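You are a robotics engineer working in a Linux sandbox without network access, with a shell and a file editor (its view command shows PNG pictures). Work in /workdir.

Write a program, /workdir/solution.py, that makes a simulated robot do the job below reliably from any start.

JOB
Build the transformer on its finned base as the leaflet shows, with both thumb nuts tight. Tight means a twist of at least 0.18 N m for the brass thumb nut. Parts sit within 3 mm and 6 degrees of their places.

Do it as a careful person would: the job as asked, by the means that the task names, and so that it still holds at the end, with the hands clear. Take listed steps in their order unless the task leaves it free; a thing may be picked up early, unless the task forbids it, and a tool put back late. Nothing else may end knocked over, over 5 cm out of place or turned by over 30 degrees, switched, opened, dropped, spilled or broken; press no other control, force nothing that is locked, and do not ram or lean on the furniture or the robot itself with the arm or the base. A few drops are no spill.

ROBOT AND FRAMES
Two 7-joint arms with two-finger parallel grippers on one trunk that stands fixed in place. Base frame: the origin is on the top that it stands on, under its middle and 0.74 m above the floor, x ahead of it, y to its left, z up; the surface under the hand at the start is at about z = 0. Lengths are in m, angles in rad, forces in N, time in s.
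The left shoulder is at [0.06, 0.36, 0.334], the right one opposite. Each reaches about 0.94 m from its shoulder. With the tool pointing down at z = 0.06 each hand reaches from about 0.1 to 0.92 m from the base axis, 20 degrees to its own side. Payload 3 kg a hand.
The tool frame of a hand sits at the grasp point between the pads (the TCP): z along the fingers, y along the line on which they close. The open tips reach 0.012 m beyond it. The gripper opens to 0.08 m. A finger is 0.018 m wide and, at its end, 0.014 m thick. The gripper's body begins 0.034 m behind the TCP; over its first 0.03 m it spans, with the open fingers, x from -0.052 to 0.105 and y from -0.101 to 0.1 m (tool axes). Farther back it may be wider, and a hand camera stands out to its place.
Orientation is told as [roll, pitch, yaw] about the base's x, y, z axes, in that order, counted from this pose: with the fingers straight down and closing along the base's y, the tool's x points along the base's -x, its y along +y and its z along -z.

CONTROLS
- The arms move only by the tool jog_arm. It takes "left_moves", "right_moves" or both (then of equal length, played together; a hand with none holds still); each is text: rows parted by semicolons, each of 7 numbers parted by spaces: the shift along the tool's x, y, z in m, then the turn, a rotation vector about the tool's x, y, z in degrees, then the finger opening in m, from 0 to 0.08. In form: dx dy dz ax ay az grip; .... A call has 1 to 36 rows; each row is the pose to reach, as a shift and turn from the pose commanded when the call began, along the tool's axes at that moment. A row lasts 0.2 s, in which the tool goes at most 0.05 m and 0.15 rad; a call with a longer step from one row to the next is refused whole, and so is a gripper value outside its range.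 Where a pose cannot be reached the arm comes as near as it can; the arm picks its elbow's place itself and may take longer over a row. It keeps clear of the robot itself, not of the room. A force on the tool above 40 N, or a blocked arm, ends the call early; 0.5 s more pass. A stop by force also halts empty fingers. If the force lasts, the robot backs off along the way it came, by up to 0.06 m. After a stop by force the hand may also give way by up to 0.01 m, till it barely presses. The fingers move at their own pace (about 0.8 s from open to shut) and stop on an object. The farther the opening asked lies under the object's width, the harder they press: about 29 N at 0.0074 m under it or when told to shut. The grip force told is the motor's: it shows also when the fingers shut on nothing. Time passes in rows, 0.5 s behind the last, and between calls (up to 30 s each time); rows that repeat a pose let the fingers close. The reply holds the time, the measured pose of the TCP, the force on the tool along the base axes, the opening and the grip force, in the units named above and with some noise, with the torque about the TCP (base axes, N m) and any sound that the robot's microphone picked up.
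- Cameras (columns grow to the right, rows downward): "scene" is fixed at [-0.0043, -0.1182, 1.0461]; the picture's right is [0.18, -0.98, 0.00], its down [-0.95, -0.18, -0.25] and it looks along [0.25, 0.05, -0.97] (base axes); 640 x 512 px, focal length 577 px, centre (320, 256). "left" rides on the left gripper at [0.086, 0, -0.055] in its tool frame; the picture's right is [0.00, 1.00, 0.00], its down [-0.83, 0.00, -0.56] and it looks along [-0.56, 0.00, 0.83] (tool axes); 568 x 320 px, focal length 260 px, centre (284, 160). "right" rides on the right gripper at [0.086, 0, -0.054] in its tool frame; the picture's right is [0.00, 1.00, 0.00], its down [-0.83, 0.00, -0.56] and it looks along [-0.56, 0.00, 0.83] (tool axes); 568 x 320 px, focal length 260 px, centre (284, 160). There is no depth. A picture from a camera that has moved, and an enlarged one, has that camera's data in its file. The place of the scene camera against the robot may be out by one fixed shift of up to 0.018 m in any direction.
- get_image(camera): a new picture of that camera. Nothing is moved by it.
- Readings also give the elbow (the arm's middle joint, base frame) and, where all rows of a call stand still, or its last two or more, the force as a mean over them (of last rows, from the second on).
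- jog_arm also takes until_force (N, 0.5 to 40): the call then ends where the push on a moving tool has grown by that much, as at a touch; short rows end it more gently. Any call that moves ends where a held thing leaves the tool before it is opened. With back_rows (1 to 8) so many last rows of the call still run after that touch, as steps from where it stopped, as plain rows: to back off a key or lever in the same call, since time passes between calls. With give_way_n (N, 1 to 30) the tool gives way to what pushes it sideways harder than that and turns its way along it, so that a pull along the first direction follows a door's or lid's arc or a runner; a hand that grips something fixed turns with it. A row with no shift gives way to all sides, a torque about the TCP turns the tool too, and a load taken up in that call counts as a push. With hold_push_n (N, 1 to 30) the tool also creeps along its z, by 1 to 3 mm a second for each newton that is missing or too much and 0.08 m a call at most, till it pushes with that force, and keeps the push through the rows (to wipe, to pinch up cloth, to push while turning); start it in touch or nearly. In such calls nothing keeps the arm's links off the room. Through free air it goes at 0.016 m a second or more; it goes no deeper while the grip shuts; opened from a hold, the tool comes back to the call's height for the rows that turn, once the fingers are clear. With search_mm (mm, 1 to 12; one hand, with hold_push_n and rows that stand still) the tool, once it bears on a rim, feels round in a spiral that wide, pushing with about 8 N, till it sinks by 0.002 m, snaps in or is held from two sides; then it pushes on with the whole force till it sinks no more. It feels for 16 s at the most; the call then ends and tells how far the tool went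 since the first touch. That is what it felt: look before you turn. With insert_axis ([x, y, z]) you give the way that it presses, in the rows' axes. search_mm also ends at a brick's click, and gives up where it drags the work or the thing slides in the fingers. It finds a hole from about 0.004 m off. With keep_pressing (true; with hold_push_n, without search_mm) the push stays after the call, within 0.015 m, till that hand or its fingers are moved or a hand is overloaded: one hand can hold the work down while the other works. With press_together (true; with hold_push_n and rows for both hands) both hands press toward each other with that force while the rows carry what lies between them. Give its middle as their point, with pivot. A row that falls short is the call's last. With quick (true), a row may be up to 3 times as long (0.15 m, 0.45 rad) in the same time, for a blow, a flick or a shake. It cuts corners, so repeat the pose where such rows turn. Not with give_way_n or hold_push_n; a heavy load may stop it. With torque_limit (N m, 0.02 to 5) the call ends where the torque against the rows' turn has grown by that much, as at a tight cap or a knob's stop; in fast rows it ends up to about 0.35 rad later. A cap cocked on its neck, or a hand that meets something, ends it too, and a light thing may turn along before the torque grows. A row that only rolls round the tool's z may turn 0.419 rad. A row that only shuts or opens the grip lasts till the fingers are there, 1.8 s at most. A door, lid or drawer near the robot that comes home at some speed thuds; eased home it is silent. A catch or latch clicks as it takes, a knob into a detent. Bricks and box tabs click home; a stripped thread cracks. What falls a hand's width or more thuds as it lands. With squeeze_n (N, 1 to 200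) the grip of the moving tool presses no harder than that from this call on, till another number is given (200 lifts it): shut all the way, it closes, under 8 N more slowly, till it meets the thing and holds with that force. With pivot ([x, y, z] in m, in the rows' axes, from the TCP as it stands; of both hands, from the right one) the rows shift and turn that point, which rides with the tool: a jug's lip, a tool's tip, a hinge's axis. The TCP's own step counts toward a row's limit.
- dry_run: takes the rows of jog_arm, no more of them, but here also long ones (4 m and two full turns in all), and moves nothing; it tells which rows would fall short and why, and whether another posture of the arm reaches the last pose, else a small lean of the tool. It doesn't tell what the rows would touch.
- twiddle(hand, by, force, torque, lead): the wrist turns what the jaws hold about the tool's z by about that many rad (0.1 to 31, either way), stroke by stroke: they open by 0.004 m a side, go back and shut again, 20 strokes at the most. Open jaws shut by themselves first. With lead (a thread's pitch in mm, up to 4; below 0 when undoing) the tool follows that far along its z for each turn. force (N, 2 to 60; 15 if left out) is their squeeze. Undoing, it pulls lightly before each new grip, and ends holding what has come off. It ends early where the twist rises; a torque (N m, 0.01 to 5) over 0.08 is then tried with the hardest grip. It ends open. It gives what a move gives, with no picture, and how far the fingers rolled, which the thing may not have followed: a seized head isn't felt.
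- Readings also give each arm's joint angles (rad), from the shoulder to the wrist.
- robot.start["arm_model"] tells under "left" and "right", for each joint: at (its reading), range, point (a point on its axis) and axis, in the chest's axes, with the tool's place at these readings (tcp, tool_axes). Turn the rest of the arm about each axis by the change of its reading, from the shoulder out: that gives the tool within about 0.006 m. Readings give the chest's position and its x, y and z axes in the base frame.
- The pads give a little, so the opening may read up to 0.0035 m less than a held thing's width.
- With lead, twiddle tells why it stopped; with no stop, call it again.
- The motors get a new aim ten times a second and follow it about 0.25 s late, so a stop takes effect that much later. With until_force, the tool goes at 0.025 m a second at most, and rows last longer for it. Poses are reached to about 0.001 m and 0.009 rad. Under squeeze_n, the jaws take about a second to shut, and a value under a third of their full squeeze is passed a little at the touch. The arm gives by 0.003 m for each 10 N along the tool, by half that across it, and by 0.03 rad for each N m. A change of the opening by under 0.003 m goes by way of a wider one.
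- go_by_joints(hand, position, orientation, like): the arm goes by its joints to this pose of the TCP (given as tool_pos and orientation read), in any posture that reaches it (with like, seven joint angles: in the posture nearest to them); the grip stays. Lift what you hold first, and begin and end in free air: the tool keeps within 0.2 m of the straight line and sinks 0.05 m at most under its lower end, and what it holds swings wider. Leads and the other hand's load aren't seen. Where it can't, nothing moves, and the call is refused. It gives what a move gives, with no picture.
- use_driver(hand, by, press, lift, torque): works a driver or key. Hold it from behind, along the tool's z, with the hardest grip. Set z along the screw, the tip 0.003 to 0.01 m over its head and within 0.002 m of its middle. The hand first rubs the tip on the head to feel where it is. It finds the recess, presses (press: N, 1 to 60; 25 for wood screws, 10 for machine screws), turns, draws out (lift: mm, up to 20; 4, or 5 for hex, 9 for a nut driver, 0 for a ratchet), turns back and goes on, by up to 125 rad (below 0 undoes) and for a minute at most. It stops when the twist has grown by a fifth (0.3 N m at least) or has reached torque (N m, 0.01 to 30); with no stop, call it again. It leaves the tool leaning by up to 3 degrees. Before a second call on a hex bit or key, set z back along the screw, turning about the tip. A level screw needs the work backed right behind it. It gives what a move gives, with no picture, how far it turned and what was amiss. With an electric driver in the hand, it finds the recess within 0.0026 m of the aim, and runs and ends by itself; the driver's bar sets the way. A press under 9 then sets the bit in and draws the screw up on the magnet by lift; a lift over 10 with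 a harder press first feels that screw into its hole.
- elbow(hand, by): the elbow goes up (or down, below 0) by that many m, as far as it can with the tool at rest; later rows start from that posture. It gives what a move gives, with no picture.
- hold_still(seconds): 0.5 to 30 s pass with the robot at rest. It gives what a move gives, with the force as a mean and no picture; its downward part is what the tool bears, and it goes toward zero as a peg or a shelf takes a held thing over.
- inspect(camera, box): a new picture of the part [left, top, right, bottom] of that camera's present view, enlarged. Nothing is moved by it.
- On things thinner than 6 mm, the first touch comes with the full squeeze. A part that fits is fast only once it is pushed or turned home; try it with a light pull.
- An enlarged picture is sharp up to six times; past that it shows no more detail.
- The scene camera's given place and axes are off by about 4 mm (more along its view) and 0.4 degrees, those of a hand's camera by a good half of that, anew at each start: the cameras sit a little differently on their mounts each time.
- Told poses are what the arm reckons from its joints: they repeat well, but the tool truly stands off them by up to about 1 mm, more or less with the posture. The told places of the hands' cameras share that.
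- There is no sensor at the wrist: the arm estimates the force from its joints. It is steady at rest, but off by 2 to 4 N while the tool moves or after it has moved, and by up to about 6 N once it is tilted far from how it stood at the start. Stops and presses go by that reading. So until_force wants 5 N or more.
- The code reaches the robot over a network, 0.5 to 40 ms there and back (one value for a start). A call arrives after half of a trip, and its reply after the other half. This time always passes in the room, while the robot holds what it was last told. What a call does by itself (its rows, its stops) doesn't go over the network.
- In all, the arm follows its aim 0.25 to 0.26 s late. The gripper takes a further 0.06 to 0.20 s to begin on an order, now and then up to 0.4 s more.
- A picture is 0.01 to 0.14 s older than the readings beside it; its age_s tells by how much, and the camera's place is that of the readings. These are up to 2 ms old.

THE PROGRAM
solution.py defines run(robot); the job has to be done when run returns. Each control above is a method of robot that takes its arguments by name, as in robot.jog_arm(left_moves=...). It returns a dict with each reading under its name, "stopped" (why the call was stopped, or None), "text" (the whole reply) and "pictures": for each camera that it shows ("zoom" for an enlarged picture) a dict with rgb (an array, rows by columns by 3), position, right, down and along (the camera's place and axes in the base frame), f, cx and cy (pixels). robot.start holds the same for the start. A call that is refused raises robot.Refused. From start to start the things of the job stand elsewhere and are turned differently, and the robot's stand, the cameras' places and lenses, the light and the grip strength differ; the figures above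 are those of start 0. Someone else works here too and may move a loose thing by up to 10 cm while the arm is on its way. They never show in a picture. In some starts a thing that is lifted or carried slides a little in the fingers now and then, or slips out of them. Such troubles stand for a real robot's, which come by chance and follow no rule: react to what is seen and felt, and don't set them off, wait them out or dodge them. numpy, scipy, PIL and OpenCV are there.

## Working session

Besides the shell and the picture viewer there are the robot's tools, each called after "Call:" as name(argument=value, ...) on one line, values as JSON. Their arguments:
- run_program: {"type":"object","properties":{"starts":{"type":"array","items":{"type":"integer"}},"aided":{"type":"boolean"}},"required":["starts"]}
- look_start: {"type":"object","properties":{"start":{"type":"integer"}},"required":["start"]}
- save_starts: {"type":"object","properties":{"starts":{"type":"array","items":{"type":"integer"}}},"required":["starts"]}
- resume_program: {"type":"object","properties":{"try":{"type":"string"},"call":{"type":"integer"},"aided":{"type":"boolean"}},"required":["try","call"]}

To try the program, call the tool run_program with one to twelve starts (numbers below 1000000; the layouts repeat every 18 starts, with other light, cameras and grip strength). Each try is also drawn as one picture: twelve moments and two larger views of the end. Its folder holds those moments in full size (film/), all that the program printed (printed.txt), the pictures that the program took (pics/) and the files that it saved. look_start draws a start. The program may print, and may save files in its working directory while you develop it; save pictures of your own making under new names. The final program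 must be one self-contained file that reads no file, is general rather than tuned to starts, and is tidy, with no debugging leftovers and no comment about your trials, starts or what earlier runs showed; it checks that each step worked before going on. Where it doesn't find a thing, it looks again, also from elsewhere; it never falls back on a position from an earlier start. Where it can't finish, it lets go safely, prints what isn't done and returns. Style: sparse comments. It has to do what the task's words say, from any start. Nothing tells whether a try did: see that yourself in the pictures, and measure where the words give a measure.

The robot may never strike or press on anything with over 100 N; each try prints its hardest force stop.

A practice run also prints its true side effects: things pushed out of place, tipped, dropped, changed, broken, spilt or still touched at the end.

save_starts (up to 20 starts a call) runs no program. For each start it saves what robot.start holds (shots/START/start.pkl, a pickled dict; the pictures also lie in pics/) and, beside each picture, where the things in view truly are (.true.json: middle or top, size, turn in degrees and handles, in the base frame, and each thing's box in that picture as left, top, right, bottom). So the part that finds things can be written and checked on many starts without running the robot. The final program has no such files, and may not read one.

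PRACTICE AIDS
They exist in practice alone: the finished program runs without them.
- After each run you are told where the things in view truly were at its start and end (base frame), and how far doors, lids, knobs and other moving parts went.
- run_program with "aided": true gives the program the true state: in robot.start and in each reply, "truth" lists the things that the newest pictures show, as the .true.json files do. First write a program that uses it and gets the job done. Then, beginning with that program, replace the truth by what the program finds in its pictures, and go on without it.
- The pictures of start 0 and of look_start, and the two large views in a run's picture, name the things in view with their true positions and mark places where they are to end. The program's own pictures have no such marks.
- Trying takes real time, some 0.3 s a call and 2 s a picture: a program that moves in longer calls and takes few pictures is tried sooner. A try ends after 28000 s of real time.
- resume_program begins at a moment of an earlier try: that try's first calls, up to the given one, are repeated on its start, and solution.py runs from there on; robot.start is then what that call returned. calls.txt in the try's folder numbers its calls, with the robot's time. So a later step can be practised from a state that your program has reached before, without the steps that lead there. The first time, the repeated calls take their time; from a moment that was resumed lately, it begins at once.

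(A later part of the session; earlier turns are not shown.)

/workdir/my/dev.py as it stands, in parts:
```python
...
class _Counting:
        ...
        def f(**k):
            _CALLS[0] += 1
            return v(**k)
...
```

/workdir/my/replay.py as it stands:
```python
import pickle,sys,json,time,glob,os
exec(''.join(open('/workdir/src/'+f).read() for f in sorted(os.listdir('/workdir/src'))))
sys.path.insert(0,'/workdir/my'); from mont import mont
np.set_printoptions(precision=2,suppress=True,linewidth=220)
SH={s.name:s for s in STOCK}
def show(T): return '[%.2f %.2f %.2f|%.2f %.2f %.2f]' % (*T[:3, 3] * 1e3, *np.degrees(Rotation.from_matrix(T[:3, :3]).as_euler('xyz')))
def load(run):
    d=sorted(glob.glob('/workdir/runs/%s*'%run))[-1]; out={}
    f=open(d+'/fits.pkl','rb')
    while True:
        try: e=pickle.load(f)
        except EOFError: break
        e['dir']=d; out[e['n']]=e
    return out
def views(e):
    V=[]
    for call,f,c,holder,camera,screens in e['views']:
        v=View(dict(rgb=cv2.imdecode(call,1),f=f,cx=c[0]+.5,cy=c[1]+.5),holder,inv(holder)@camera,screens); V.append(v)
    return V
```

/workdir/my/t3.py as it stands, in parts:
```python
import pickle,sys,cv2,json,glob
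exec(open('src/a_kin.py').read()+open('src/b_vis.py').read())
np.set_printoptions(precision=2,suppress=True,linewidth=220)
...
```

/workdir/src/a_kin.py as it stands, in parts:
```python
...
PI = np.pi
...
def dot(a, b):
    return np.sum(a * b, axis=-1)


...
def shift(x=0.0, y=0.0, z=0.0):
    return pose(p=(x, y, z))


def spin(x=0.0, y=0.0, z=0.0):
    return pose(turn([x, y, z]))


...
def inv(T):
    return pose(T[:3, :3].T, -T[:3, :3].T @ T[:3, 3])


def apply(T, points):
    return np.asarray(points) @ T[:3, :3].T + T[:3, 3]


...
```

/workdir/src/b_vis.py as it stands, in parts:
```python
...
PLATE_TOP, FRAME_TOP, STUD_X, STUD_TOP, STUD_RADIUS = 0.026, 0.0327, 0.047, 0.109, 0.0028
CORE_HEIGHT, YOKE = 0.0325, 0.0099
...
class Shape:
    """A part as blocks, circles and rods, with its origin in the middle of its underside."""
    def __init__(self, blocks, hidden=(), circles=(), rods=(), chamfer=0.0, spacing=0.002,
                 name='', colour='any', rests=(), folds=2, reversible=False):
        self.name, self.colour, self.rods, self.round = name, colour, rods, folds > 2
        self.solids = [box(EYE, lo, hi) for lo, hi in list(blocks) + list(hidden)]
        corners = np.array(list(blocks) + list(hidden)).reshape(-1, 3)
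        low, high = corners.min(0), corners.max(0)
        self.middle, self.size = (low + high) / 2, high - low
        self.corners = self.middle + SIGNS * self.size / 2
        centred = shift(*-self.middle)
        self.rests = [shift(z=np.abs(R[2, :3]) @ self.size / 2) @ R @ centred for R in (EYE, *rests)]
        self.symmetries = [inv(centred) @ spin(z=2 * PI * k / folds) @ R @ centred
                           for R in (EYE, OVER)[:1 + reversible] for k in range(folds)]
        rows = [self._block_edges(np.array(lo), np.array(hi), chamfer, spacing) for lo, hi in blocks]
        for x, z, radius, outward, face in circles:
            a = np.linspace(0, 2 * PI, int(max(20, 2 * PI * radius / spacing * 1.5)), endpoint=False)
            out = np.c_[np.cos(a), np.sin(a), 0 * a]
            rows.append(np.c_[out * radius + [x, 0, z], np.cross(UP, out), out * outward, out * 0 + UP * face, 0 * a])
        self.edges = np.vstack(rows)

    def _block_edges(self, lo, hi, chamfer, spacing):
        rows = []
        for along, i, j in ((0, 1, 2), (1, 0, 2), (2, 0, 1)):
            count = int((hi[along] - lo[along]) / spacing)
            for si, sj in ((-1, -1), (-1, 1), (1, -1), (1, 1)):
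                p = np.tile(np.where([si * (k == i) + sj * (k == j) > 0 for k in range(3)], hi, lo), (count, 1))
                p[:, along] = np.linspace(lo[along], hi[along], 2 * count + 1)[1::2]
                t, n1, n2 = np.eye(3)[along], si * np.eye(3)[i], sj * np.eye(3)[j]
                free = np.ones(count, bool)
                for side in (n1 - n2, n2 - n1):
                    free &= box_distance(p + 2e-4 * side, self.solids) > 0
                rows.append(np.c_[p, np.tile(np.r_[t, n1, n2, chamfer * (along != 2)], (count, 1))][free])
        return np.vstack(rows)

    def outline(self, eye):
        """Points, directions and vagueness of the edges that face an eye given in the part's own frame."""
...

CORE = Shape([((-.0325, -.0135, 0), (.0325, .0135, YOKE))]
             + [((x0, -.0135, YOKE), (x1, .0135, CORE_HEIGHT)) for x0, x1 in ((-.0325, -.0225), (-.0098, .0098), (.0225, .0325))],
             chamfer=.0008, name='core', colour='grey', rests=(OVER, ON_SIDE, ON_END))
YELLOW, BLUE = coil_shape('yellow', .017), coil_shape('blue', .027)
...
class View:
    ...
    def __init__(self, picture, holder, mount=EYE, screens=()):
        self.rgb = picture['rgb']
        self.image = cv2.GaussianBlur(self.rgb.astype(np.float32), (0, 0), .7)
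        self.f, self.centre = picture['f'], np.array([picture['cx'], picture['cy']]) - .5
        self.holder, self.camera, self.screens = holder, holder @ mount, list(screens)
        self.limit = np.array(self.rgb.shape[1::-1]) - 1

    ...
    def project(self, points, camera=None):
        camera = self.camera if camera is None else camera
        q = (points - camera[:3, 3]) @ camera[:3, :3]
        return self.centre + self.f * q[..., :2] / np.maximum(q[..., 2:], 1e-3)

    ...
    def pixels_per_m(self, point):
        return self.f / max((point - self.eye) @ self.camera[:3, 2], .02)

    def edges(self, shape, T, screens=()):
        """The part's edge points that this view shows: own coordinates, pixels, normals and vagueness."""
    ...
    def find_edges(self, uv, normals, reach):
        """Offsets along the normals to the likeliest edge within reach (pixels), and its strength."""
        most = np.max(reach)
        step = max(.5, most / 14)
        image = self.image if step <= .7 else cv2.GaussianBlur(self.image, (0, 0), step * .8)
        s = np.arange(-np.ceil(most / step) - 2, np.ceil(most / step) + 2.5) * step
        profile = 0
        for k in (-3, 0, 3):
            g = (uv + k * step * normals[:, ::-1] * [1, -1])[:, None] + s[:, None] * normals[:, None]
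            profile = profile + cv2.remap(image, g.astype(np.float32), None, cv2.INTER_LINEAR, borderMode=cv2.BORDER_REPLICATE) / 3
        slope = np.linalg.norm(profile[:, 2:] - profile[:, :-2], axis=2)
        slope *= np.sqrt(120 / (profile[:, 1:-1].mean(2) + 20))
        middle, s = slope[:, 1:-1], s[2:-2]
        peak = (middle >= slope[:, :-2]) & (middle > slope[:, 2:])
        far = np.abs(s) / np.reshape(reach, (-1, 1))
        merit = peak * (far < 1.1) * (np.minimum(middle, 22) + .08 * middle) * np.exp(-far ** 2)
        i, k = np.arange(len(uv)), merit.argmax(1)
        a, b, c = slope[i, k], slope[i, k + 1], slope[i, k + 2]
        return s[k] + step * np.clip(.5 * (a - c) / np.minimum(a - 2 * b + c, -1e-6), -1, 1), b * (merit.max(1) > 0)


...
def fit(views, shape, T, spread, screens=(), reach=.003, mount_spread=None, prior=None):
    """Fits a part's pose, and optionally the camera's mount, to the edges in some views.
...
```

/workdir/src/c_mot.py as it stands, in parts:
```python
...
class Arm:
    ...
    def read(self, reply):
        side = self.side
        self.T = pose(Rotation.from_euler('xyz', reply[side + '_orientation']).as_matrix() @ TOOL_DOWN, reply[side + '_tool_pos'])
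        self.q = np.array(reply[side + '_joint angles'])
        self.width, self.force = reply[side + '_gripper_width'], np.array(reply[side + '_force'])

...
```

View /workdir/my/a.png

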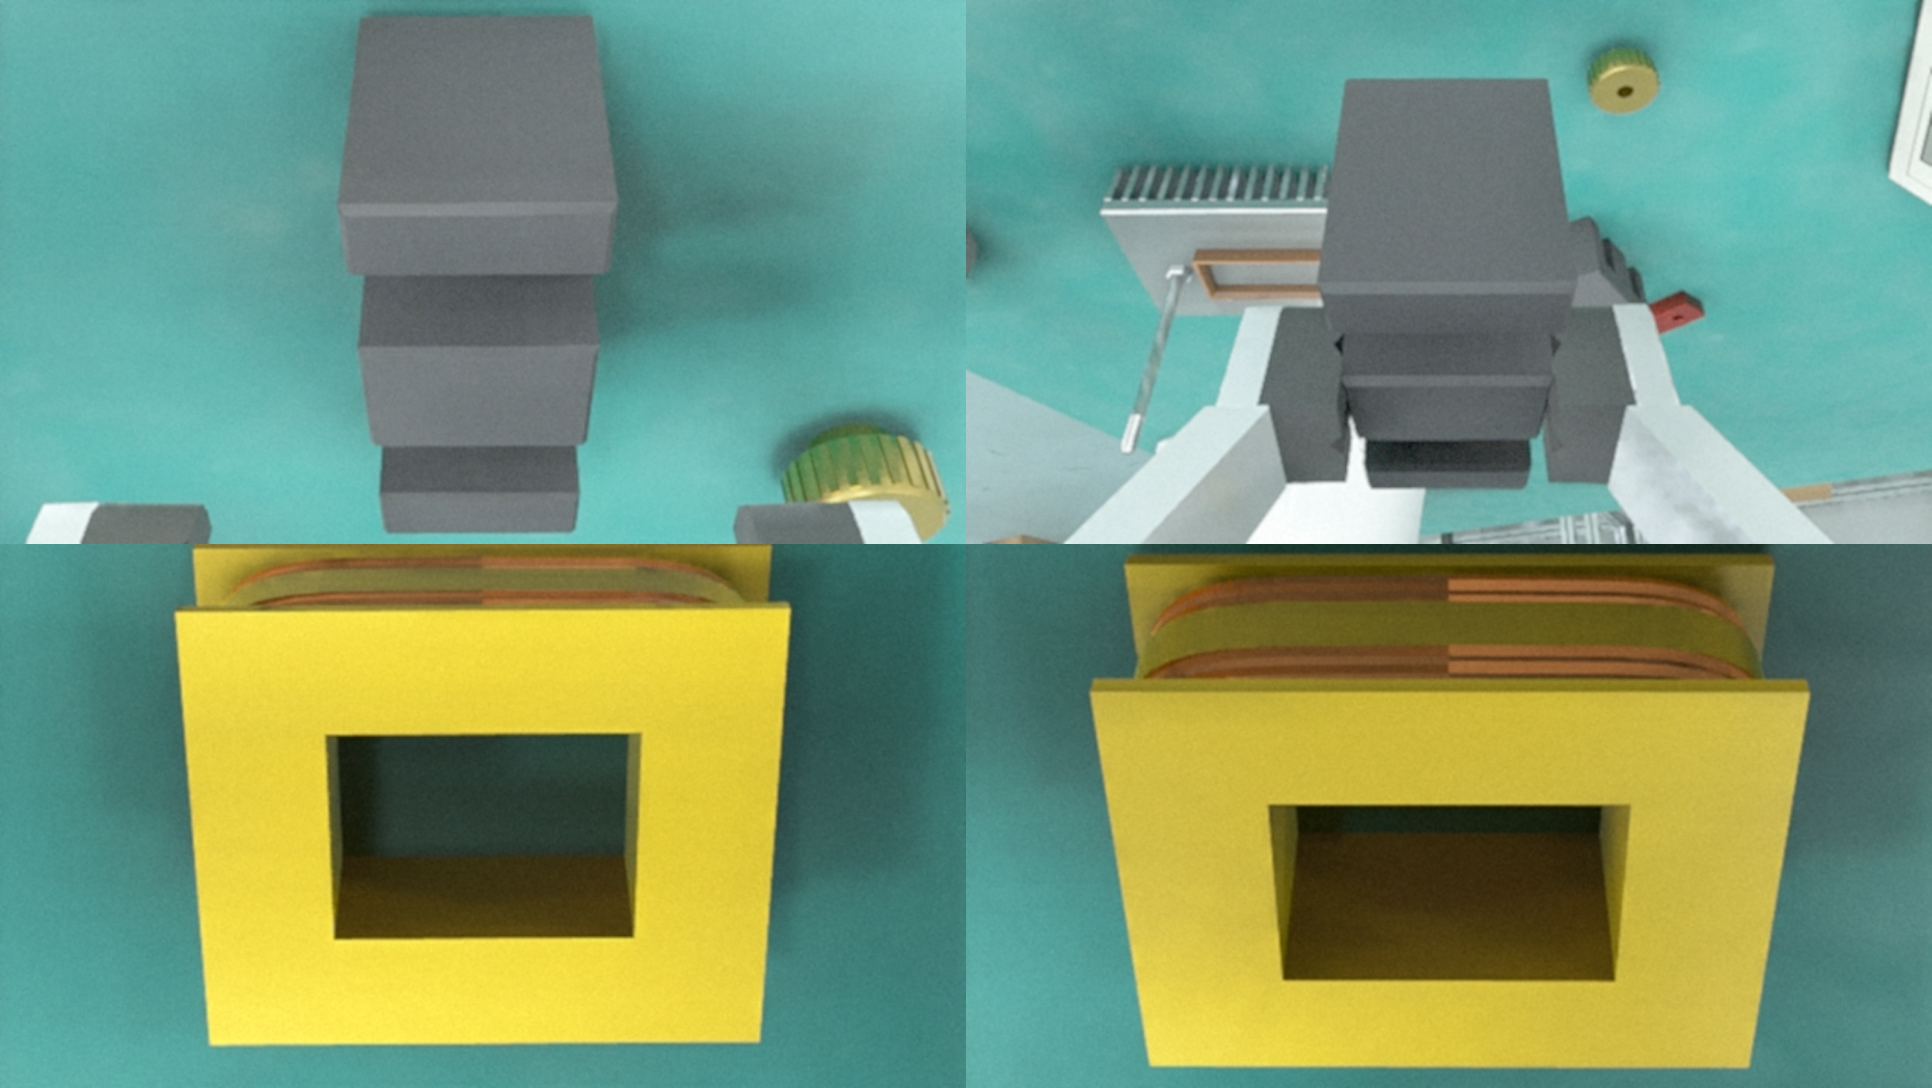

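```bash
cd /workdir; python3 - <<'EOF'
s=open('src/b_vis.py').read()
s=s.replace("chamfer * (along != 2)","chamfer * (along != 2 and (self.reversible or (sj > 0 and hi[2] > self.size[2] - 1e-6)))")
s=s.replace("self.name, self.colour, self.rods, self.round = name, colour, rods, folds > 2","self.name, self.colour, self.rods, self.round, self.reversible = name, colour, rods, folds > 2, reversible")
s=s.replace('''CORE = Shape([((-.0325, -.0135, 0), (.0325, .0135, YOKE))]
             + [((x0, -.0135, YOKE), (x1, .0135, CORE_HEIGHT)) for x0, x1 in ((-.0325, -.0225), (-.0098, .0098), (.0225, .0325))],
             chamfer=.0008,''','''CORE = Shape([((-.03257, -.0135, 0), (.03257, .0135, YOKE))]
             + [((x0, -.0135, YOKE), (x1, .0135, CORE_HEIGHT)) for x0, x1 in ((-.03257, -.0225), (-.0098, .0098), (.0225, .03257))],
             chamfer=.001,''')
s=s.replace('''        self.image = cv2.GaussianBlur(self.rgb.astype(np.float32), (0, 0), .7)
''','''        self.image = cv2.GaussianBlur(self.rgb.astype(np.float32), (0, 0), .7)
        self.light = cv2.GaussianBlur(255 * (self.rgb.astype(np.float32) / 255) ** 2.2, (0, 0), .7)
''')
s=s.replace("image = self.image if step <= .7 else cv2.GaussianBlur(self.image, (0, 0), step * .8)","image = self.light if step <= .7 else cv2.GaussianBlur(self.light, (0, 0), step * .8)")
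s=s.replace('''        slope *= np.sqrt(120 / (profile[:, 1:-1].mean(2) + 20))
''','''        slope *= (100 / (profile.mean((1, 2))[:, None] + 4)) ** .7
''')
open('src/b_vis.py','w').write(s)
EOF
cat > my/t6.py <<'EOF'
exec(open('my/replay.py').read())
F=load('019')
def resid(v,shape,T,screens):
    p,uv,n,vg=v.edges(shape,T,screens); d=v.pixels_per_m(T[:3,3])
    off,st=v.find_edges(uv,n,4+0*vg)
    P,t,_=shape.outline(apply(inv(T),v.eye)); 
    G={}
    for i,q in enumerate(p):
        tt=t[np.argmin(np.linalg.norm(P-q,axis=1))]
        ax=np.argmax(abs(tt)); key=tuple('*' if k==ax else round(q[k]*1e3,1) for k in range(3))
        out=np.sign(dot(n[i],uv[i]-v.project(apply(T,shape.middle))))
        G.setdefault(key,[]).append((off[i]*out,st[i]))
    print(' px/mm %.1f'%(d/1e3),'; '.join('%s %.2f(%d,s%d)'%(','.join(map(str,k)),np.median([x[0] for x in g]),len(g),np.median([x[1] for x in g])) for k,g in G.items() if len(g)>4))
R={}
for n,e in F.items():
    V=views(e)
    T,sh,dm=fit(V,SH[e['shape']],e['T'],e['spread'],e['screens'],*e['a'],**e['k']); R[n]=T
    if n in (2,3,5,7,8,9,10,13,14,15,16,18): print(n,e['who'],e['shape'],'%.2f'%sh,show(T),show(dm) if len(V)>1 else '')
    if n in (5,8,13,18): resid(V[0],SH[e['shape']],T,e['screens'])
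for a,b in ((13,14),(15,16)): resid(views(F[b])[0],CORE,R[a]@shift(z=PLATE_TOP)@spin(z=PI),F[b]['screens'])
EOF
python3 my/t6.py
```

```text
2 calibrate base 0.88 [192.50 -88.96 0.80|-0.07 -0.04 154.72] [-0.07 1.20 -2.19|-0.03 -0.16 0.27]
3 calibrate base 0.88 [192.51 -88.94 1.05|-0.07 -0.05 154.68] [0.39 -0.29 -0.66|-0.19 -0.07 0.10]
5 refit core 0.85 [335.75 29.37 0.88|-0.10 -0.29 64.26] 
 px/mm 4.2 32.6,*,0.0 1.45(13,s15); 32.6,-13.5,* -0.06(15,s17); 32.6,13.5,* 0.05(15,s24); *,-13.5,31.5 -0.05(10,s20); *,13.5,31.5 -0.13(10,s21); -31.6,*,32.5 -0.05(13,s65); -23.0,*,32.0 -3.97(13,s19); -8.8,*,32.5 0.06(13,s29); 9.3,*,32.0 1.16(13,s2); 9.8,-13.5,* 0.03(5,s7); 9.8,13.5,* 0.14(5,s39); 23.5,*,32.5 -0.11(13,s23); 32.1,*,32.0 -2.04(13,s16)
7 refit base 0.95 [193.01 -89.00 0.75|0.04 0.21 154.52] 
8 check_load core 0.89 [191.53 -89.25 139.99|0.04 -0.01 -25.25] 
 px/mm 3.6 32.6,*,0.0 -1.68(13,s44); 32.6,-13.5,* 0.10(15,s74); 32.6,13.5,* 0.14(15,s74); -31.6,*,32.5 -0.30(13,s31); -23.0,*,32.0 1.54(13,s65); -8.8,*,32.5 0.06(13,s56); 9.3,*,32.0 1.68(13,s40); 23.5,*,32.5 -0.05(13,s38); 32.1,*,32.0 -2.42(13,s22)
9 refit base 0.95 [192.73 -88.85 1.07|0.07 0.11 154.61] 
10 check_load core 0.93 [194.54 -88.50 45.33|0.05 -0.24 -25.62] 
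13 refit base 0.91 [192.30 -88.60 0.91|0.05 0.13 154.67] 
 px/mm 2.3 *,-44.0,26.0 -0.06(36,s74); *,44.0,26.0 -0.05(34,s89); -69.0,*,26.0 0.09(29,s58); *,-17.0,32.7 -0.61(13,s96); *,17.0,32.7 -0.42(11,s108); -36.0,*,32.7 -0.96(14,s18); -36.0,*,26.0 -0.05(14,s35); -47.1,2.8,* 0.15(23,s40); -47.2,-2.8,* 0.18(23,s73)
14 check_load core 0.84 [191.44 -88.62 26.72|0.07 -0.22 -25.30] 
15 refit base 0.95 [192.39 -88.54 1.12|-0.02 0.19 154.74] 
16 verify core 0.82 [191.67 -88.80 26.87|-0.43 -0.31 -25.16] 
18 refit yellow coil 0.99 [341.21 124.45 0.93|0.05 0.24 141.45] 
 px/mm 6.6 *,-26.0,17.0 0.35(21,s65); *,-14.0,17.0 -1.29(11,s65); -21.5,*,15.8 1.22(24,s38); -21.5,*,17.0 -0.03(24,s52); 21.5,*,17.0 -0.26(24,s71); *,14.0,17.0 -0.15(11,s49); *,26.0,17.0 1.66(21,s64); -10.3,*,17.0 -0.47(14,s107); 10.3,*,17.0 -0.59(14,s87); -21.5,*,0.0 -0.13(24,s38); -21.5,*,1.2 -1.69(24,s25); 10.3,*,0.0 -0.27(14,s11)
 px/mm 2.7 32.6,-13.5,* 1.26(12,s140); 32.6,13.5,* -2.06(12,s88); -31.6,*,32.5 -0.10(6,s5); -23.0,*,32.0 1.06(6,s54); -8.8,*,32.5 0.27(7,s33); 9.3,*,32.0 1.98(7,s41); 23.5,*,32.5 0.82(8,s35); 32.1,*,32.0 -2.66(10,s27)
 px/mm 1.7 32.6,-13.5,* 0.34(13,s101); 32.6,13.5,* 2.41(13,s73); *,-13.5,31.5 0.43(19,s105); *,13.5,31.5 -0.75(19,s76); -31.6,*,32.5 0.06(13,s12); -23.0,*,32.0 0.64(9,s30); -22.5,-13.5,* 0.29(5,s118); -22.5,13.5,* -0.73(5,s98); -8.8,*,32.5 0.53(9,s32); 9.3,*,32.0 1.42(10,s21); 9.8,-13.5,* 0.87(7,s123); 9.8,13.5,* 1.06(7,s107); 22.5,*,31.5 -0.55(10,s45); 32.1,*,32.0 -1.42(10,s35)
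```

```bash
cd /workdir && ls && ls src my runs && wc -l src/*.py && cat src/a_kin.py src/c_mot.py
```

```text
data
mk.sh
my
ov.sh
pics
runs
shots
solution.py
src
start0
my:
a.png
b.png
dev.py
devlib.py
k1.py
k2.py
k3.py
m1.py
m2.py
m3.py
m4.py
m5.py
m6.py
meas.py
mont.py
ov0.png
ov1.png
ov2.png
p1.py
p2.py
p_survey.py
replay.py
showlog.py
t1.py
t2.py
t3.py
t4.py
t5.py
t6.py
v1.py
v2.py

runs:
002_start1
003_start0
004_start2
004_start6
005_start0
006_start8
007_start5
008_start5
009_start12
010_start12
011_start6
012_start0
012_start13
013_start1
013_start2
013_start3
013_start4
013_start5
013_start6
013_start7
013_start8
014_start10
014_start11
014_start12
014_start14
014_start15
014_start16
014_start17
014_start9
015_start9
016_start9
017_start9
018_start9
019_start9

src:
a_kin.py
b_vis.py
c_mot.py
d_find.py
e_cell.py
f_job.py
  221 src/a_kin.py
  248 src/b_vis.py
  209 src/c_mot.py
  136 src/d_find.py
  162 src/e_cell.py
  307 src/f_job.py
 1283 total
"""Builds the transformer: lower core, yellow coil, blue coil, upper core, clamp bar, two thumb nuts."""
import cv2
import numpy as np
from scipy.sparse.csgraph import dijkstra
from scipy.spatial.transform import Rotation

PI = np.pi
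UP = np.array([0.0, 0.0, 1.0])
TOOL_DOWN = np.diag([-1.0, 1.0, -1.0])
CAMERA_AT = np.array([0.0858, 0.0, -0.055])
CAMERA_AXES = np.array([[0, 1, 0], [-0.8271, 0, -0.5621], [-0.5621, 0, 0.8271]]).T


class Trouble(Exception):
    """A step that did not work out."""


# ---------------------------------------------------------------- geometry

def unit(v):
    return v / np.maximum(np.linalg.norm(v, axis=-1, keepdims=True), 1e-12)


def dot(a, b):
    return np.sum(a * b, axis=-1)


def wrap(a, period=2 * PI):
    return (a + period / 2) % period - period / 2


def turn(vector):
    return Rotation.from_rotvec(vector).as_matrix()


def pose(R=np.eye(3), p=(0, 0, 0)):
    T = np.eye(4)
    T[:3, :3], T[:3, 3] = R, p
    return T


def shift(x=0.0, y=0.0, z=0.0):
    return pose(p=(x, y, z))


def spin(x=0.0, y=0.0, z=0.0):
    return pose(turn([x, y, z]))


def flat(x, y, yaw, z=0.0):
    return pose(turn([0, 0, yaw]), (x, y, z))


def inv(T):
    return pose(T[:3, :3].T, -T[:3, :3].T @ T[:3, 3])


def apply(T, points):
    return np.asarray(points) @ T[:3, :3].T + T[:3, 3]


def rotvec(T):
    return Rotation.from_matrix(T[:3, :3]).as_rotvec()


def yaw_of(T):
    return np.arctan2(T[1, 0], T[0, 0])


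def tool_pose(point, yaw, pitch=0.0, roll=0.0):
    """Tool at a point. A positive pitch raises the camera's side; roll leans it along the closing line."""
    return pose(turn([0, 0, yaw]) @ TOOL_DOWN, point) @ spin(y=pitch) @ spin(x=roll)


def box(T, lo, hi):
    lo, hi = np.array(lo, float), np.array(hi, float)
    return T @ shift(*(lo + hi) / 2), (hi - lo) / 2


def box_distance(points, boxes):
    best = np.full(points.shape[:-1], 1.0)
    for T, half in boxes:
        d = np.abs((points - T[:3, 3]) @ T[:3, :3]) - half
        outside = np.maximum(d, 0)
        best = np.minimum(best, np.sqrt(dot(outside, outside)) + np.minimum(d.max(-1), 0))
    return best


# ---------------------------------------------------------------- arm model

UPPER_ARM, FOREARM, ELBOW_OFFSET, WRIST_OFFSET, HAND_LENGTH = 0.316, 0.384, 0.0825, 0.088, 0.207
LINKS = [(0, 0, 0), (0, 0, -1), (0, UPPER_ARM, 1), (ELBOW_OFFSET, 0, 1), (-ELBOW_OFFSET, FOREARM, -1),
         (0, 0, 1), (WRIST_OFFSET, 0, 1)]
# link (-1 is the foot), centre and radius
ARM_BALLS = np.array([
    (-1, 0, 0, -.32, .078), (-1, 0, 0, -.28, .068), (-1, 0, 0, -.23, .062), (-1, -.08, .04, -.31, .06),
    (-1, -.08, -.04, -.31, .06), (-1, -.07, 0, -.26, .06),
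    (0, 0, 0, -.17, .058), (0, 0, -.005, -.12, .058), (0, 0, -.045, -.07, .056), (0, 0, -.075, 0, .058),
    (0, 0, -.025, 0, .06),
    (1, 0, 0, .025, .06), (1, 0, 0, .075, .058), (1, 0, -.07, .045, .056), (1, 0, -.12, 0, .057), (1, 0, -.17, 0, .057),
    (2, 0, 0, -.1, .058), (2, .035, .02, -.05, .055), (2, .08, .06, 0, .054), (2, .08, .02, 0, .054),
    (3, 0, 0, .02, .054), (3, 0, 0, .06, .054), (3, -.05, .04, .025, .055), (3, -.08, .095, 0, .056),
    (4, 0, 0, -.23, .055), (4, 0, .045, -.18, .045), (4, 0, .075, -.13, .032), (4, 0, .087, -.08, .032),
    (4, 0, .082, 0, .05), (4, 0, .03, 0, .05),
    (5, 0, 0, .0, .05), (5, .045, 0, 0, .045), (5, .088, .038, 0, .046), (5, .088, -.015, 0, .046),
    (6, 0, 0, .07, .046)])
ARM_LINK = ARM_BALLS[:, 0].astype(int)
HAND_BALLS = np.array(
    [(0, y, -.054, .022) for y in np.linspace(-.081, .081, 9)]
    + [(0, y, -.085, .026) for y in np.linspace(-.076, .076, 7)]
    + [(-.04, y, z, .014) for y in (-.007, .007) for z in (-.055, -.072)]
    + [(.045, 0, -.082, .012), (.065, 0, -.073, .012), (.092, 0, -.06, .023)])


def hand_balls(opening):
    """The gripper as balls (x, y, z, radius) in the tool's frame; the last twelve are the fingers."""
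    half = opening / 2
    fingers = [(x, s * (half + y), z, r) for s in (-1, 1) for x in (-.003, .003)
               for y, z, r in ((.007, -.008, .008), (.007, .005, .007), (.017, -.024, .009))]
    return np.vstack([HAND_BALLS, fingers])


class Kinematics:
    def __init__(self, start, side):
        model = start['arm_model'][side]
        self.mirror = 1.0 if side == 'right' else -1.0
        self.shoulder = np.array(start['chest position']) + model['point'][1]
        self.low, self.high = np.array(model['range']).T
        self.sign = np.array([self.mirror, 1, self.mirror, -1, self.mirror, -1, self.mirror])
        self.zero = np.array([0, 0, 0, 0, 0, PI, 0])

    def frames(self, q):
        """Axes and origins of the foot, the seven links and the tool, for rows of joint readings."""
        angles = np.atleast_2d(q) * self.sign + self.zero
        n = len(angles)
        x, y, z = (np.tile(e, (n, 1)) for e in np.eye(3))
        p = np.tile(self.shoulder, (n, 1))
        axes, origins = [np.stack([x, y, z], -1)], [p]
        for (a, d, twist), angle in zip(LINKS, angles.T):
            p = p + a * x
            if twist:
                y, z = twist * z, -twist * y
            c, s = np.cos(angle)[:, None], np.sin(angle)[:, None]
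            x, y = c * x + s * y, c * y - s * x
            p = p + d * z
            axes.append(np.stack([x, y, z], -1))
            origins.append(p)
        axes.append(np.stack([-x, -y, z], -1))
        origins.append(p + HAND_LENGTH * z)
        return np.stack(axes, 1), np.stack(origins, 1)

    def tool(self, q):
        R, p = self.frames(q)
        return pose(R[0, -1], p[0, -1])

    def balls(self, q, carried):
        """Centres and radii of the arm's balls, followed by the given ones that ride with the tool."""
        R, p = self.frames(q)
        link = np.r_[ARM_LINK + 1, np.full(len(carried), 8)]
        local = np.vstack([ARM_BALLS[:, 1:], carried])
        return np.einsum('nbij,bj->nbi', R[:, link], local[:, :3]) + p[:, link], local[:, 3]

    def postures(self, T, count=72):
        """Joint readings that give the pose, sampled over the last joint's range."""
        last = np.linspace(self.low[6] + .03, self.high[6] - .03, count) * self.mirror
        x6 = -np.cos(last)[:, None] * T[:3, 0] + np.sin(last)[:, None] * T[:3, 1]
        z6 = np.cross(T[:3, 2], x6)
        reach = T[:3, 3] - HAND_LENGTH * T[:3, 2] - WRIST_OFFSET * x6 - self.shoulder
        distance, w = np.linalg.norm(reach, axis=1), unit(reach)
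        e = ELBOW_OFFSET
        a, b = UPPER_ARM * FOREARM - e * e, -e * (UPPER_ARM + FOREARM)
        found = []
        with np.errstate(invalid='ignore', divide='ignore'):
            bend = (distance ** 2 - UPPER_ARM ** 2 - FOREARM ** 2 - 2 * e * e) / (2 * np.hypot(a, b))
            q4 = np.arctan2(b, a) - np.arccos(bend)
            c, s = np.cos(q4)[:, None], np.sin(q4)[:, None]
            wx = (e - e * c - FOREARM * s) / distance[:, None]
            wz = (UPPER_ARM - e * s + FOREARM * c) / distance[:, None]
            along = dot(w, z6)[:, None]
            e1 = unit(z6 - along * w)
            k = (c * wz - s * wx) / (s * wz + c * wx) * along / np.sqrt(1 - along ** 2)
            for swing in (1, -1):
                n = k * e1 + swing * np.sqrt(1 - k * k) * np.cross(w, e1)
                x3, z3 = wx * w + wz * n, wz * w - wx * n
                x4, z5 = c * x3 + s * z3, c * z3 - s * x3
                x5 = np.cross(z5, z6)
                q5 = np.arctan2(-dot(x5, np.cross(x4, z5)), dot(x5, x4))
                q6 = np.arctan2(dot(x6, z5), dot(x6, x5))
                for lean in (1, -1):
                    q1, q2 = np.arctan2(lean * z3[:, 1], lean * z3[:, 0]), lean * np.arccos(z3[:, 2])
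                    x2 = np.c_[np.cos(q1) * np.cos(q2), np.sin(q1) * np.cos(q2), -np.sin(q2)]
                    q3 = np.arctan2(x3[:, 1] * np.cos(q1) - x3[:, 0] * np.sin(q1), dot(x3, x2))
                    found.append(np.c_[q1, q2, q3, q4, q5, (q6 + 1) % (2 * PI) - 1, last])
            q = (np.vstack(found) - self.zero) * self.sign
            return q[self.slack(q) > .025]

    def slack(self, q):
        return np.minimum(q - self.low, self.high - q).min(-1)


POST = [box(np.eye(4), (-.11, -.028, .07), (.085, .028, .105)), box(np.eye(4), (-.045, -.045, 0), (.045, .045, .07)),
        box(np.eye(4), (-.022, -.022, 0), (.022, .022, 1.0))]


def ball_gap(a, ra, b, rb):
    d2 = dot(a, a)[..., :, None] + dot(b, b)[..., None, :] - 2 * a @ np.swapaxes(b, -1, -2)
    return (np.sqrt(np.maximum(d2, 0)) - ra[:, None] - rb).min((-1, -2))


def body_gap(centres, radii, other):
    """Spare distance of an arm (rows of balls) from itself, the post and the other arm."""
    link = np.r_[ARM_LINK, np.full(len(radii) - len(ARM_LINK), 7)]
    forearm = np.zeros(len(link), bool)
    forearm[np.flatnonzero(link == 4)[:3]] = True
    pairs = [(link >= 4, link == -1, .04), (link >= 4, link == 0, .03), (link >= 5, link == 1, .028),
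             (link == 7, forearm, .025)]
    gaps = [ball_gap(centres[:, a], radii[a], centres[:, b], radii[b]) - margin for a, b, margin in pairs]
    moving = link >= 1
    gaps.append((box_distance(centres[:, moving], POST) - radii[moving]).min(1) - .004)
    gaps.append(ball_gap(centres[:, moving], radii[moving], *other) - .047)
    return np.min(gaps, 0)


# ---------------------------------------------------------------- motion

OPEN = 0.08
PARK = np.array([-1.3, -0.6, 0.0, 2.4, 0.0, 1.2, 0.0])
EASY = np.array([0.0, 0.0, 0.0, 2.1, 0.0, 1.0, -0.8])
TRAVEL_GAP, TRAVEL_HEIGHT = 0.025, 0.125
NOTHING = np.zeros((0, 4))


class Arm:
    """One arm with its gripper and camera. The cell tells it what stands in the room."""

    def __init__(self, cell, side):
        self.cell, self.side = cell, side
        self.kin = Kinematics(cell.robot.start, side)
        self.nominal_mount = pose(Rotation.from_matrix(CAMERA_AXES).as_matrix(), CAMERA_AT)
        self.mount, self.calibrated = self.nominal_mount, False
        self.grip, self.load, self.in_hand = OPEN, None, None
        self.random = np.random.default_rng(1)
        self.read(cell.robot.start)

    @property
    def other(self):
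        return next(arm for arm in self.cell.arms if arm is not self)

    def read(self, reply):
        side = self.side
        self.T = pose(Rotation.from_euler('xyz', reply[side + '_orientation']).as_matrix() @ TOOL_DOWN, reply[side + '_tool_pos'])
        self.q = np.array(reply[side + '_joint angles'])
        self.width, self.force = reply[side + '_gripper_width'], np.array(reply[side + '_force'])

    def act(self, control, **arguments):
        reply = getattr(self.cell.robot, control)(**arguments)
        for arm in self.cell.arms:
            arm.read(reply)
        return reply

    # ---- clearance

    def carried(self):
        load = NOTHING if self.load is None else self.load.shape.balls(self.in_hand)
        return np.vstack([hand_balls(self.width), load])

    def bulk(self, q=None):
        centres, radii = self.kin.balls(self.q if q is None else q, self.carried())
        return centres[0], radii

    def gaps(self, q, boxes, carried, other):
        """For rows of joint angles: the distance to the things in the room, the height, and the spare distance to the robot."""
        centres, radii = self.kin.balls(q, carried)
        first = np.searchsorted(ARM_LINK, 2)
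        outer, r = centres[:, first:], radii[first:]
        return np.c_[(box_distance(outer, boxes) - r).min(1), (outer[..., 2] - r).min(1), body_gap(centres, radii, other)]

    def postures(self, poses, boxes, other=None):
        """Clear postures at the first pose from which the arm can jog through the others, with their ease."""
        other = self.other.bulk(PARK) if other is None else other
        start = q = ease = None
        for T in poses:
            found = self.kin.postures(T)
            if q is not None and len(found):
                apart = np.abs(found[None] - q[:, None]).max(2)
                step = np.linalg.norm(T[:3, 3] - last[:3, 3]) * 4 + np.linalg.norm(rotvec(inv(last) @ T)) * 1.5
                near = apart.min(1) < .15 + step
                found, start, ease = found[apart.argmin(1)[near]], start[near], ease[near]
            if not len(found):
                return np.zeros((0, 7)), np.zeros(0)
            centres, radii = self.kin.balls(found, hand_balls(.05))
            links = slice(np.searchsorted(ARM_LINK, 2), len(ARM_LINK))
            room = np.minimum(box_distance(centres[:, links], boxes), centres[:, links, 2]) - radii[links]
            spare = np.minimum(body_gap(centres, radii, other), room.min(1) - .02)
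            here = np.minimum(np.minimum(spare / .025, self.kin.slack(found) / .3), 1)
            here[np.maximum(found[:, 3] - 2.95, .6 - found[:, 3]) > 0] = -1
            start, ease = (found, here) if q is None else (start, np.minimum(ease, here))
            q, start, ease, last = found[ease > 0], start[ease > 0], ease[ease > 0], T
            if not len(q):
                break
        return start, ease

    def posture(self, poses, other=None):
        q, ease = self.postures(poses, self.cell.obstacles(), other)
        if not len(q):
            return None
        return q[np.argmax(ease - .06 * np.linalg.norm(q - EASY, axis=1) - .06 * np.linalg.norm(q - self.q, axis=1))]

    # ---- long moves, by the joints

    def route(self, goal):
        boxes, carried, other = self.cell.obstacles(), self.carried(), self.other.bulk()

        def spare(q):
            return np.minimum(self.gaps(q, boxes, carried, other) - [TRAVEL_GAP, TRAVEL_HEIGHT, 0], 0)

        def clear(a, b):
            values = spare(np.linspace(a, b, int(np.abs(b - a).max() / .04) + 3))
            return (values >= np.minimum(values[0], values[-1]) - .002).all()

        if clear(self.q, goal):
            return [goal]
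        nodes = np.array([self.q, goal])
        for scatter in (.25, .5, .9):
            share = np.clip(self.random.uniform(-.3, 1.3, (150, 1)), 0, 1)
            new = [self.q + share * (goal - self.q) + self.random.normal(0, scatter, (150, 7))]
            for x, y, z, yaw, pitch in self.random.uniform((.2, -.2, .2, -PI, -.2), (.5, .6, .45, PI, .6), (12, 5)):
                new.append(self.kin.postures(tool_pose((x, -self.kin.mirror * y, z), yaw, pitch), 8))
            new = np.vstack(new)
            new = new[(self.kin.slack(new) > .12) & (new[:, 3] > .7)]
            nodes = np.vstack([nodes, new[(spare(new) == 0).all(1)]])
            cost = np.linalg.norm(nodes[None] - nodes[:, None], axis=2) + .4
            checked = set()
            for _ in range(250):
                length, before = dijkstra(cost, indices=1, return_predecessors=True)
                if length[0] > 1e3:
                    break
                path = [0]
                while path[-1] != 1:
                    path.append(before[path[-1]])
                for a, b in zip(path, path[1:]):
                    if (a, b) not in checked and not clear(nodes[a], nodes[b]):
                        cost[a, b] = cost[b, a] = 1e4
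                        break
                    checked.add((a, b))
                else:
                    return list(nodes[path[1:]])
        raise Trouble(f'no clear way for the {self.side} arm')

    def travel(self, goal):
        refusals = 0
        while refusals < 4:
            try:
                for node in self.route(goal):
                    begin = self.q
                    hops = int(np.ceil(np.max(np.abs(node - begin) / [.8, .8, .8, .8, 1, 1, 2]) * (1 + refusals)))
                    for q in np.linspace(begin, node, hops + 1)[1:]:
                        T = self.kin.tool(q)
                        angles = Rotation.from_matrix(T[:3, :3] @ TOOL_DOWN).as_euler('xyz')
                        self.expect_free(self.act('go_by_joints', hand=self.side, position=T[:3, 3].tolist(),
                                                  orientation=angles.tolist(), like=q.tolist()))
                return
            except self.cell.robot.Refused:
                refusals += 1
                self.jog(shift(z=.03) @ self.T)
        raise Trouble(f'the {self.side} arm finds no way')

    def park(self):
        if np.abs(self.q - PARK).max() > .3:
            self.travel(PARK)

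    def go(self, poses):
        """Goes to the first pose, in a posture that suits the others too."""
        q = self.posture(poses)
        if q is None:
            raise Trouble(f'a pose is beyond the {self.side} arm')
        self.other.park()
        self.travel(q)

    # ---- short moves, in straight lines

    def rows(self, target, pace):
        change = inv(self.T) @ target
        step = np.r_[change[:3, 3], rotvec(change)]
        count = int(np.clip(np.ceil(max(np.linalg.norm(step[:3]) / pace, np.linalg.norm(step[3:]) / .13)), 1, 35))
        step[3:] = np.degrees(step[3:])
        return '; '.join(' '.join('%.5f' % v for v in (*step * min(k / count, 1), self.grip)) for k in range(1, count + 2))

    def jog(self, target, pace=.03, **options):
        return self.act('jog_arm', **{self.side + '_moves': self.rows(target, pace)}, **options)

    def move(self, target, pace=.03):
        for _ in range(2):
            self.expect_free(self.jog(target, pace))
            if np.linalg.norm(self.T[:3, 3] - target[:3, 3]) < .003:
                return
        raise Trouble(f'the {self.side} arm fell short')

    def press(self, force, rows, **options):
        still = '; '.join(['0 0 0 0 0 0 %.5f' % self.grip] * rows)
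        return self.act('jog_arm', **{self.side + '_moves': still}, hold_push_n=force, **options)

    def expect_free(self, reply):
        if reply['stopped']:
            raise Trouble(f'the {self.side} arm was stopped: {reply["stopped"]}')

    def set_grip(self, opening, **options):
        self.grip = float(np.clip(opening, 0, OPEN))
        return self.jog(self.T, **options)

    # ---- the camera

    def view(self, points=None):
        """A picture from this hand, enlarged round some points if any are given."""
        width, height, f = self.cell.lens[self.side]
        zoom = 1
        if points is not None:
            q = apply(inv(self.T @ self.mount), points)
            uv = np.clip(f * q[:, :2] / np.maximum(q[:, 2:], .01) + [width / 2, height / 2], 0, [width, height])
            zoom = np.clip(np.min([width, height] / (np.ptp(uv, axis=0) + 4)), 1, 6)
        if zoom < 1.15:
            picture = self.cell.robot.get_image(camera=self.side)['pictures'][self.side]
        else:
            half = np.array([width, height]) / zoom / 2
            middle = np.clip((uv.min(0) + uv.max(0)) / 2, half, [width, height] - half)
            corners = [int(round(v)) for v in (*(middle - half), *(middle + half))]
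            picture = self.cell.robot.inspect(camera=self.side, box=corners)['pictures']['zoom']
        axes = np.c_[picture['right'], picture['down'], picture['along']] @ self.nominal_mount[:3, :3].T
        holder = pose(Rotation.from_matrix(axes).as_matrix(), self.T[:3, 3])
        return View(picture, holder, self.mount, finger_boxes(holder, self.width))
```

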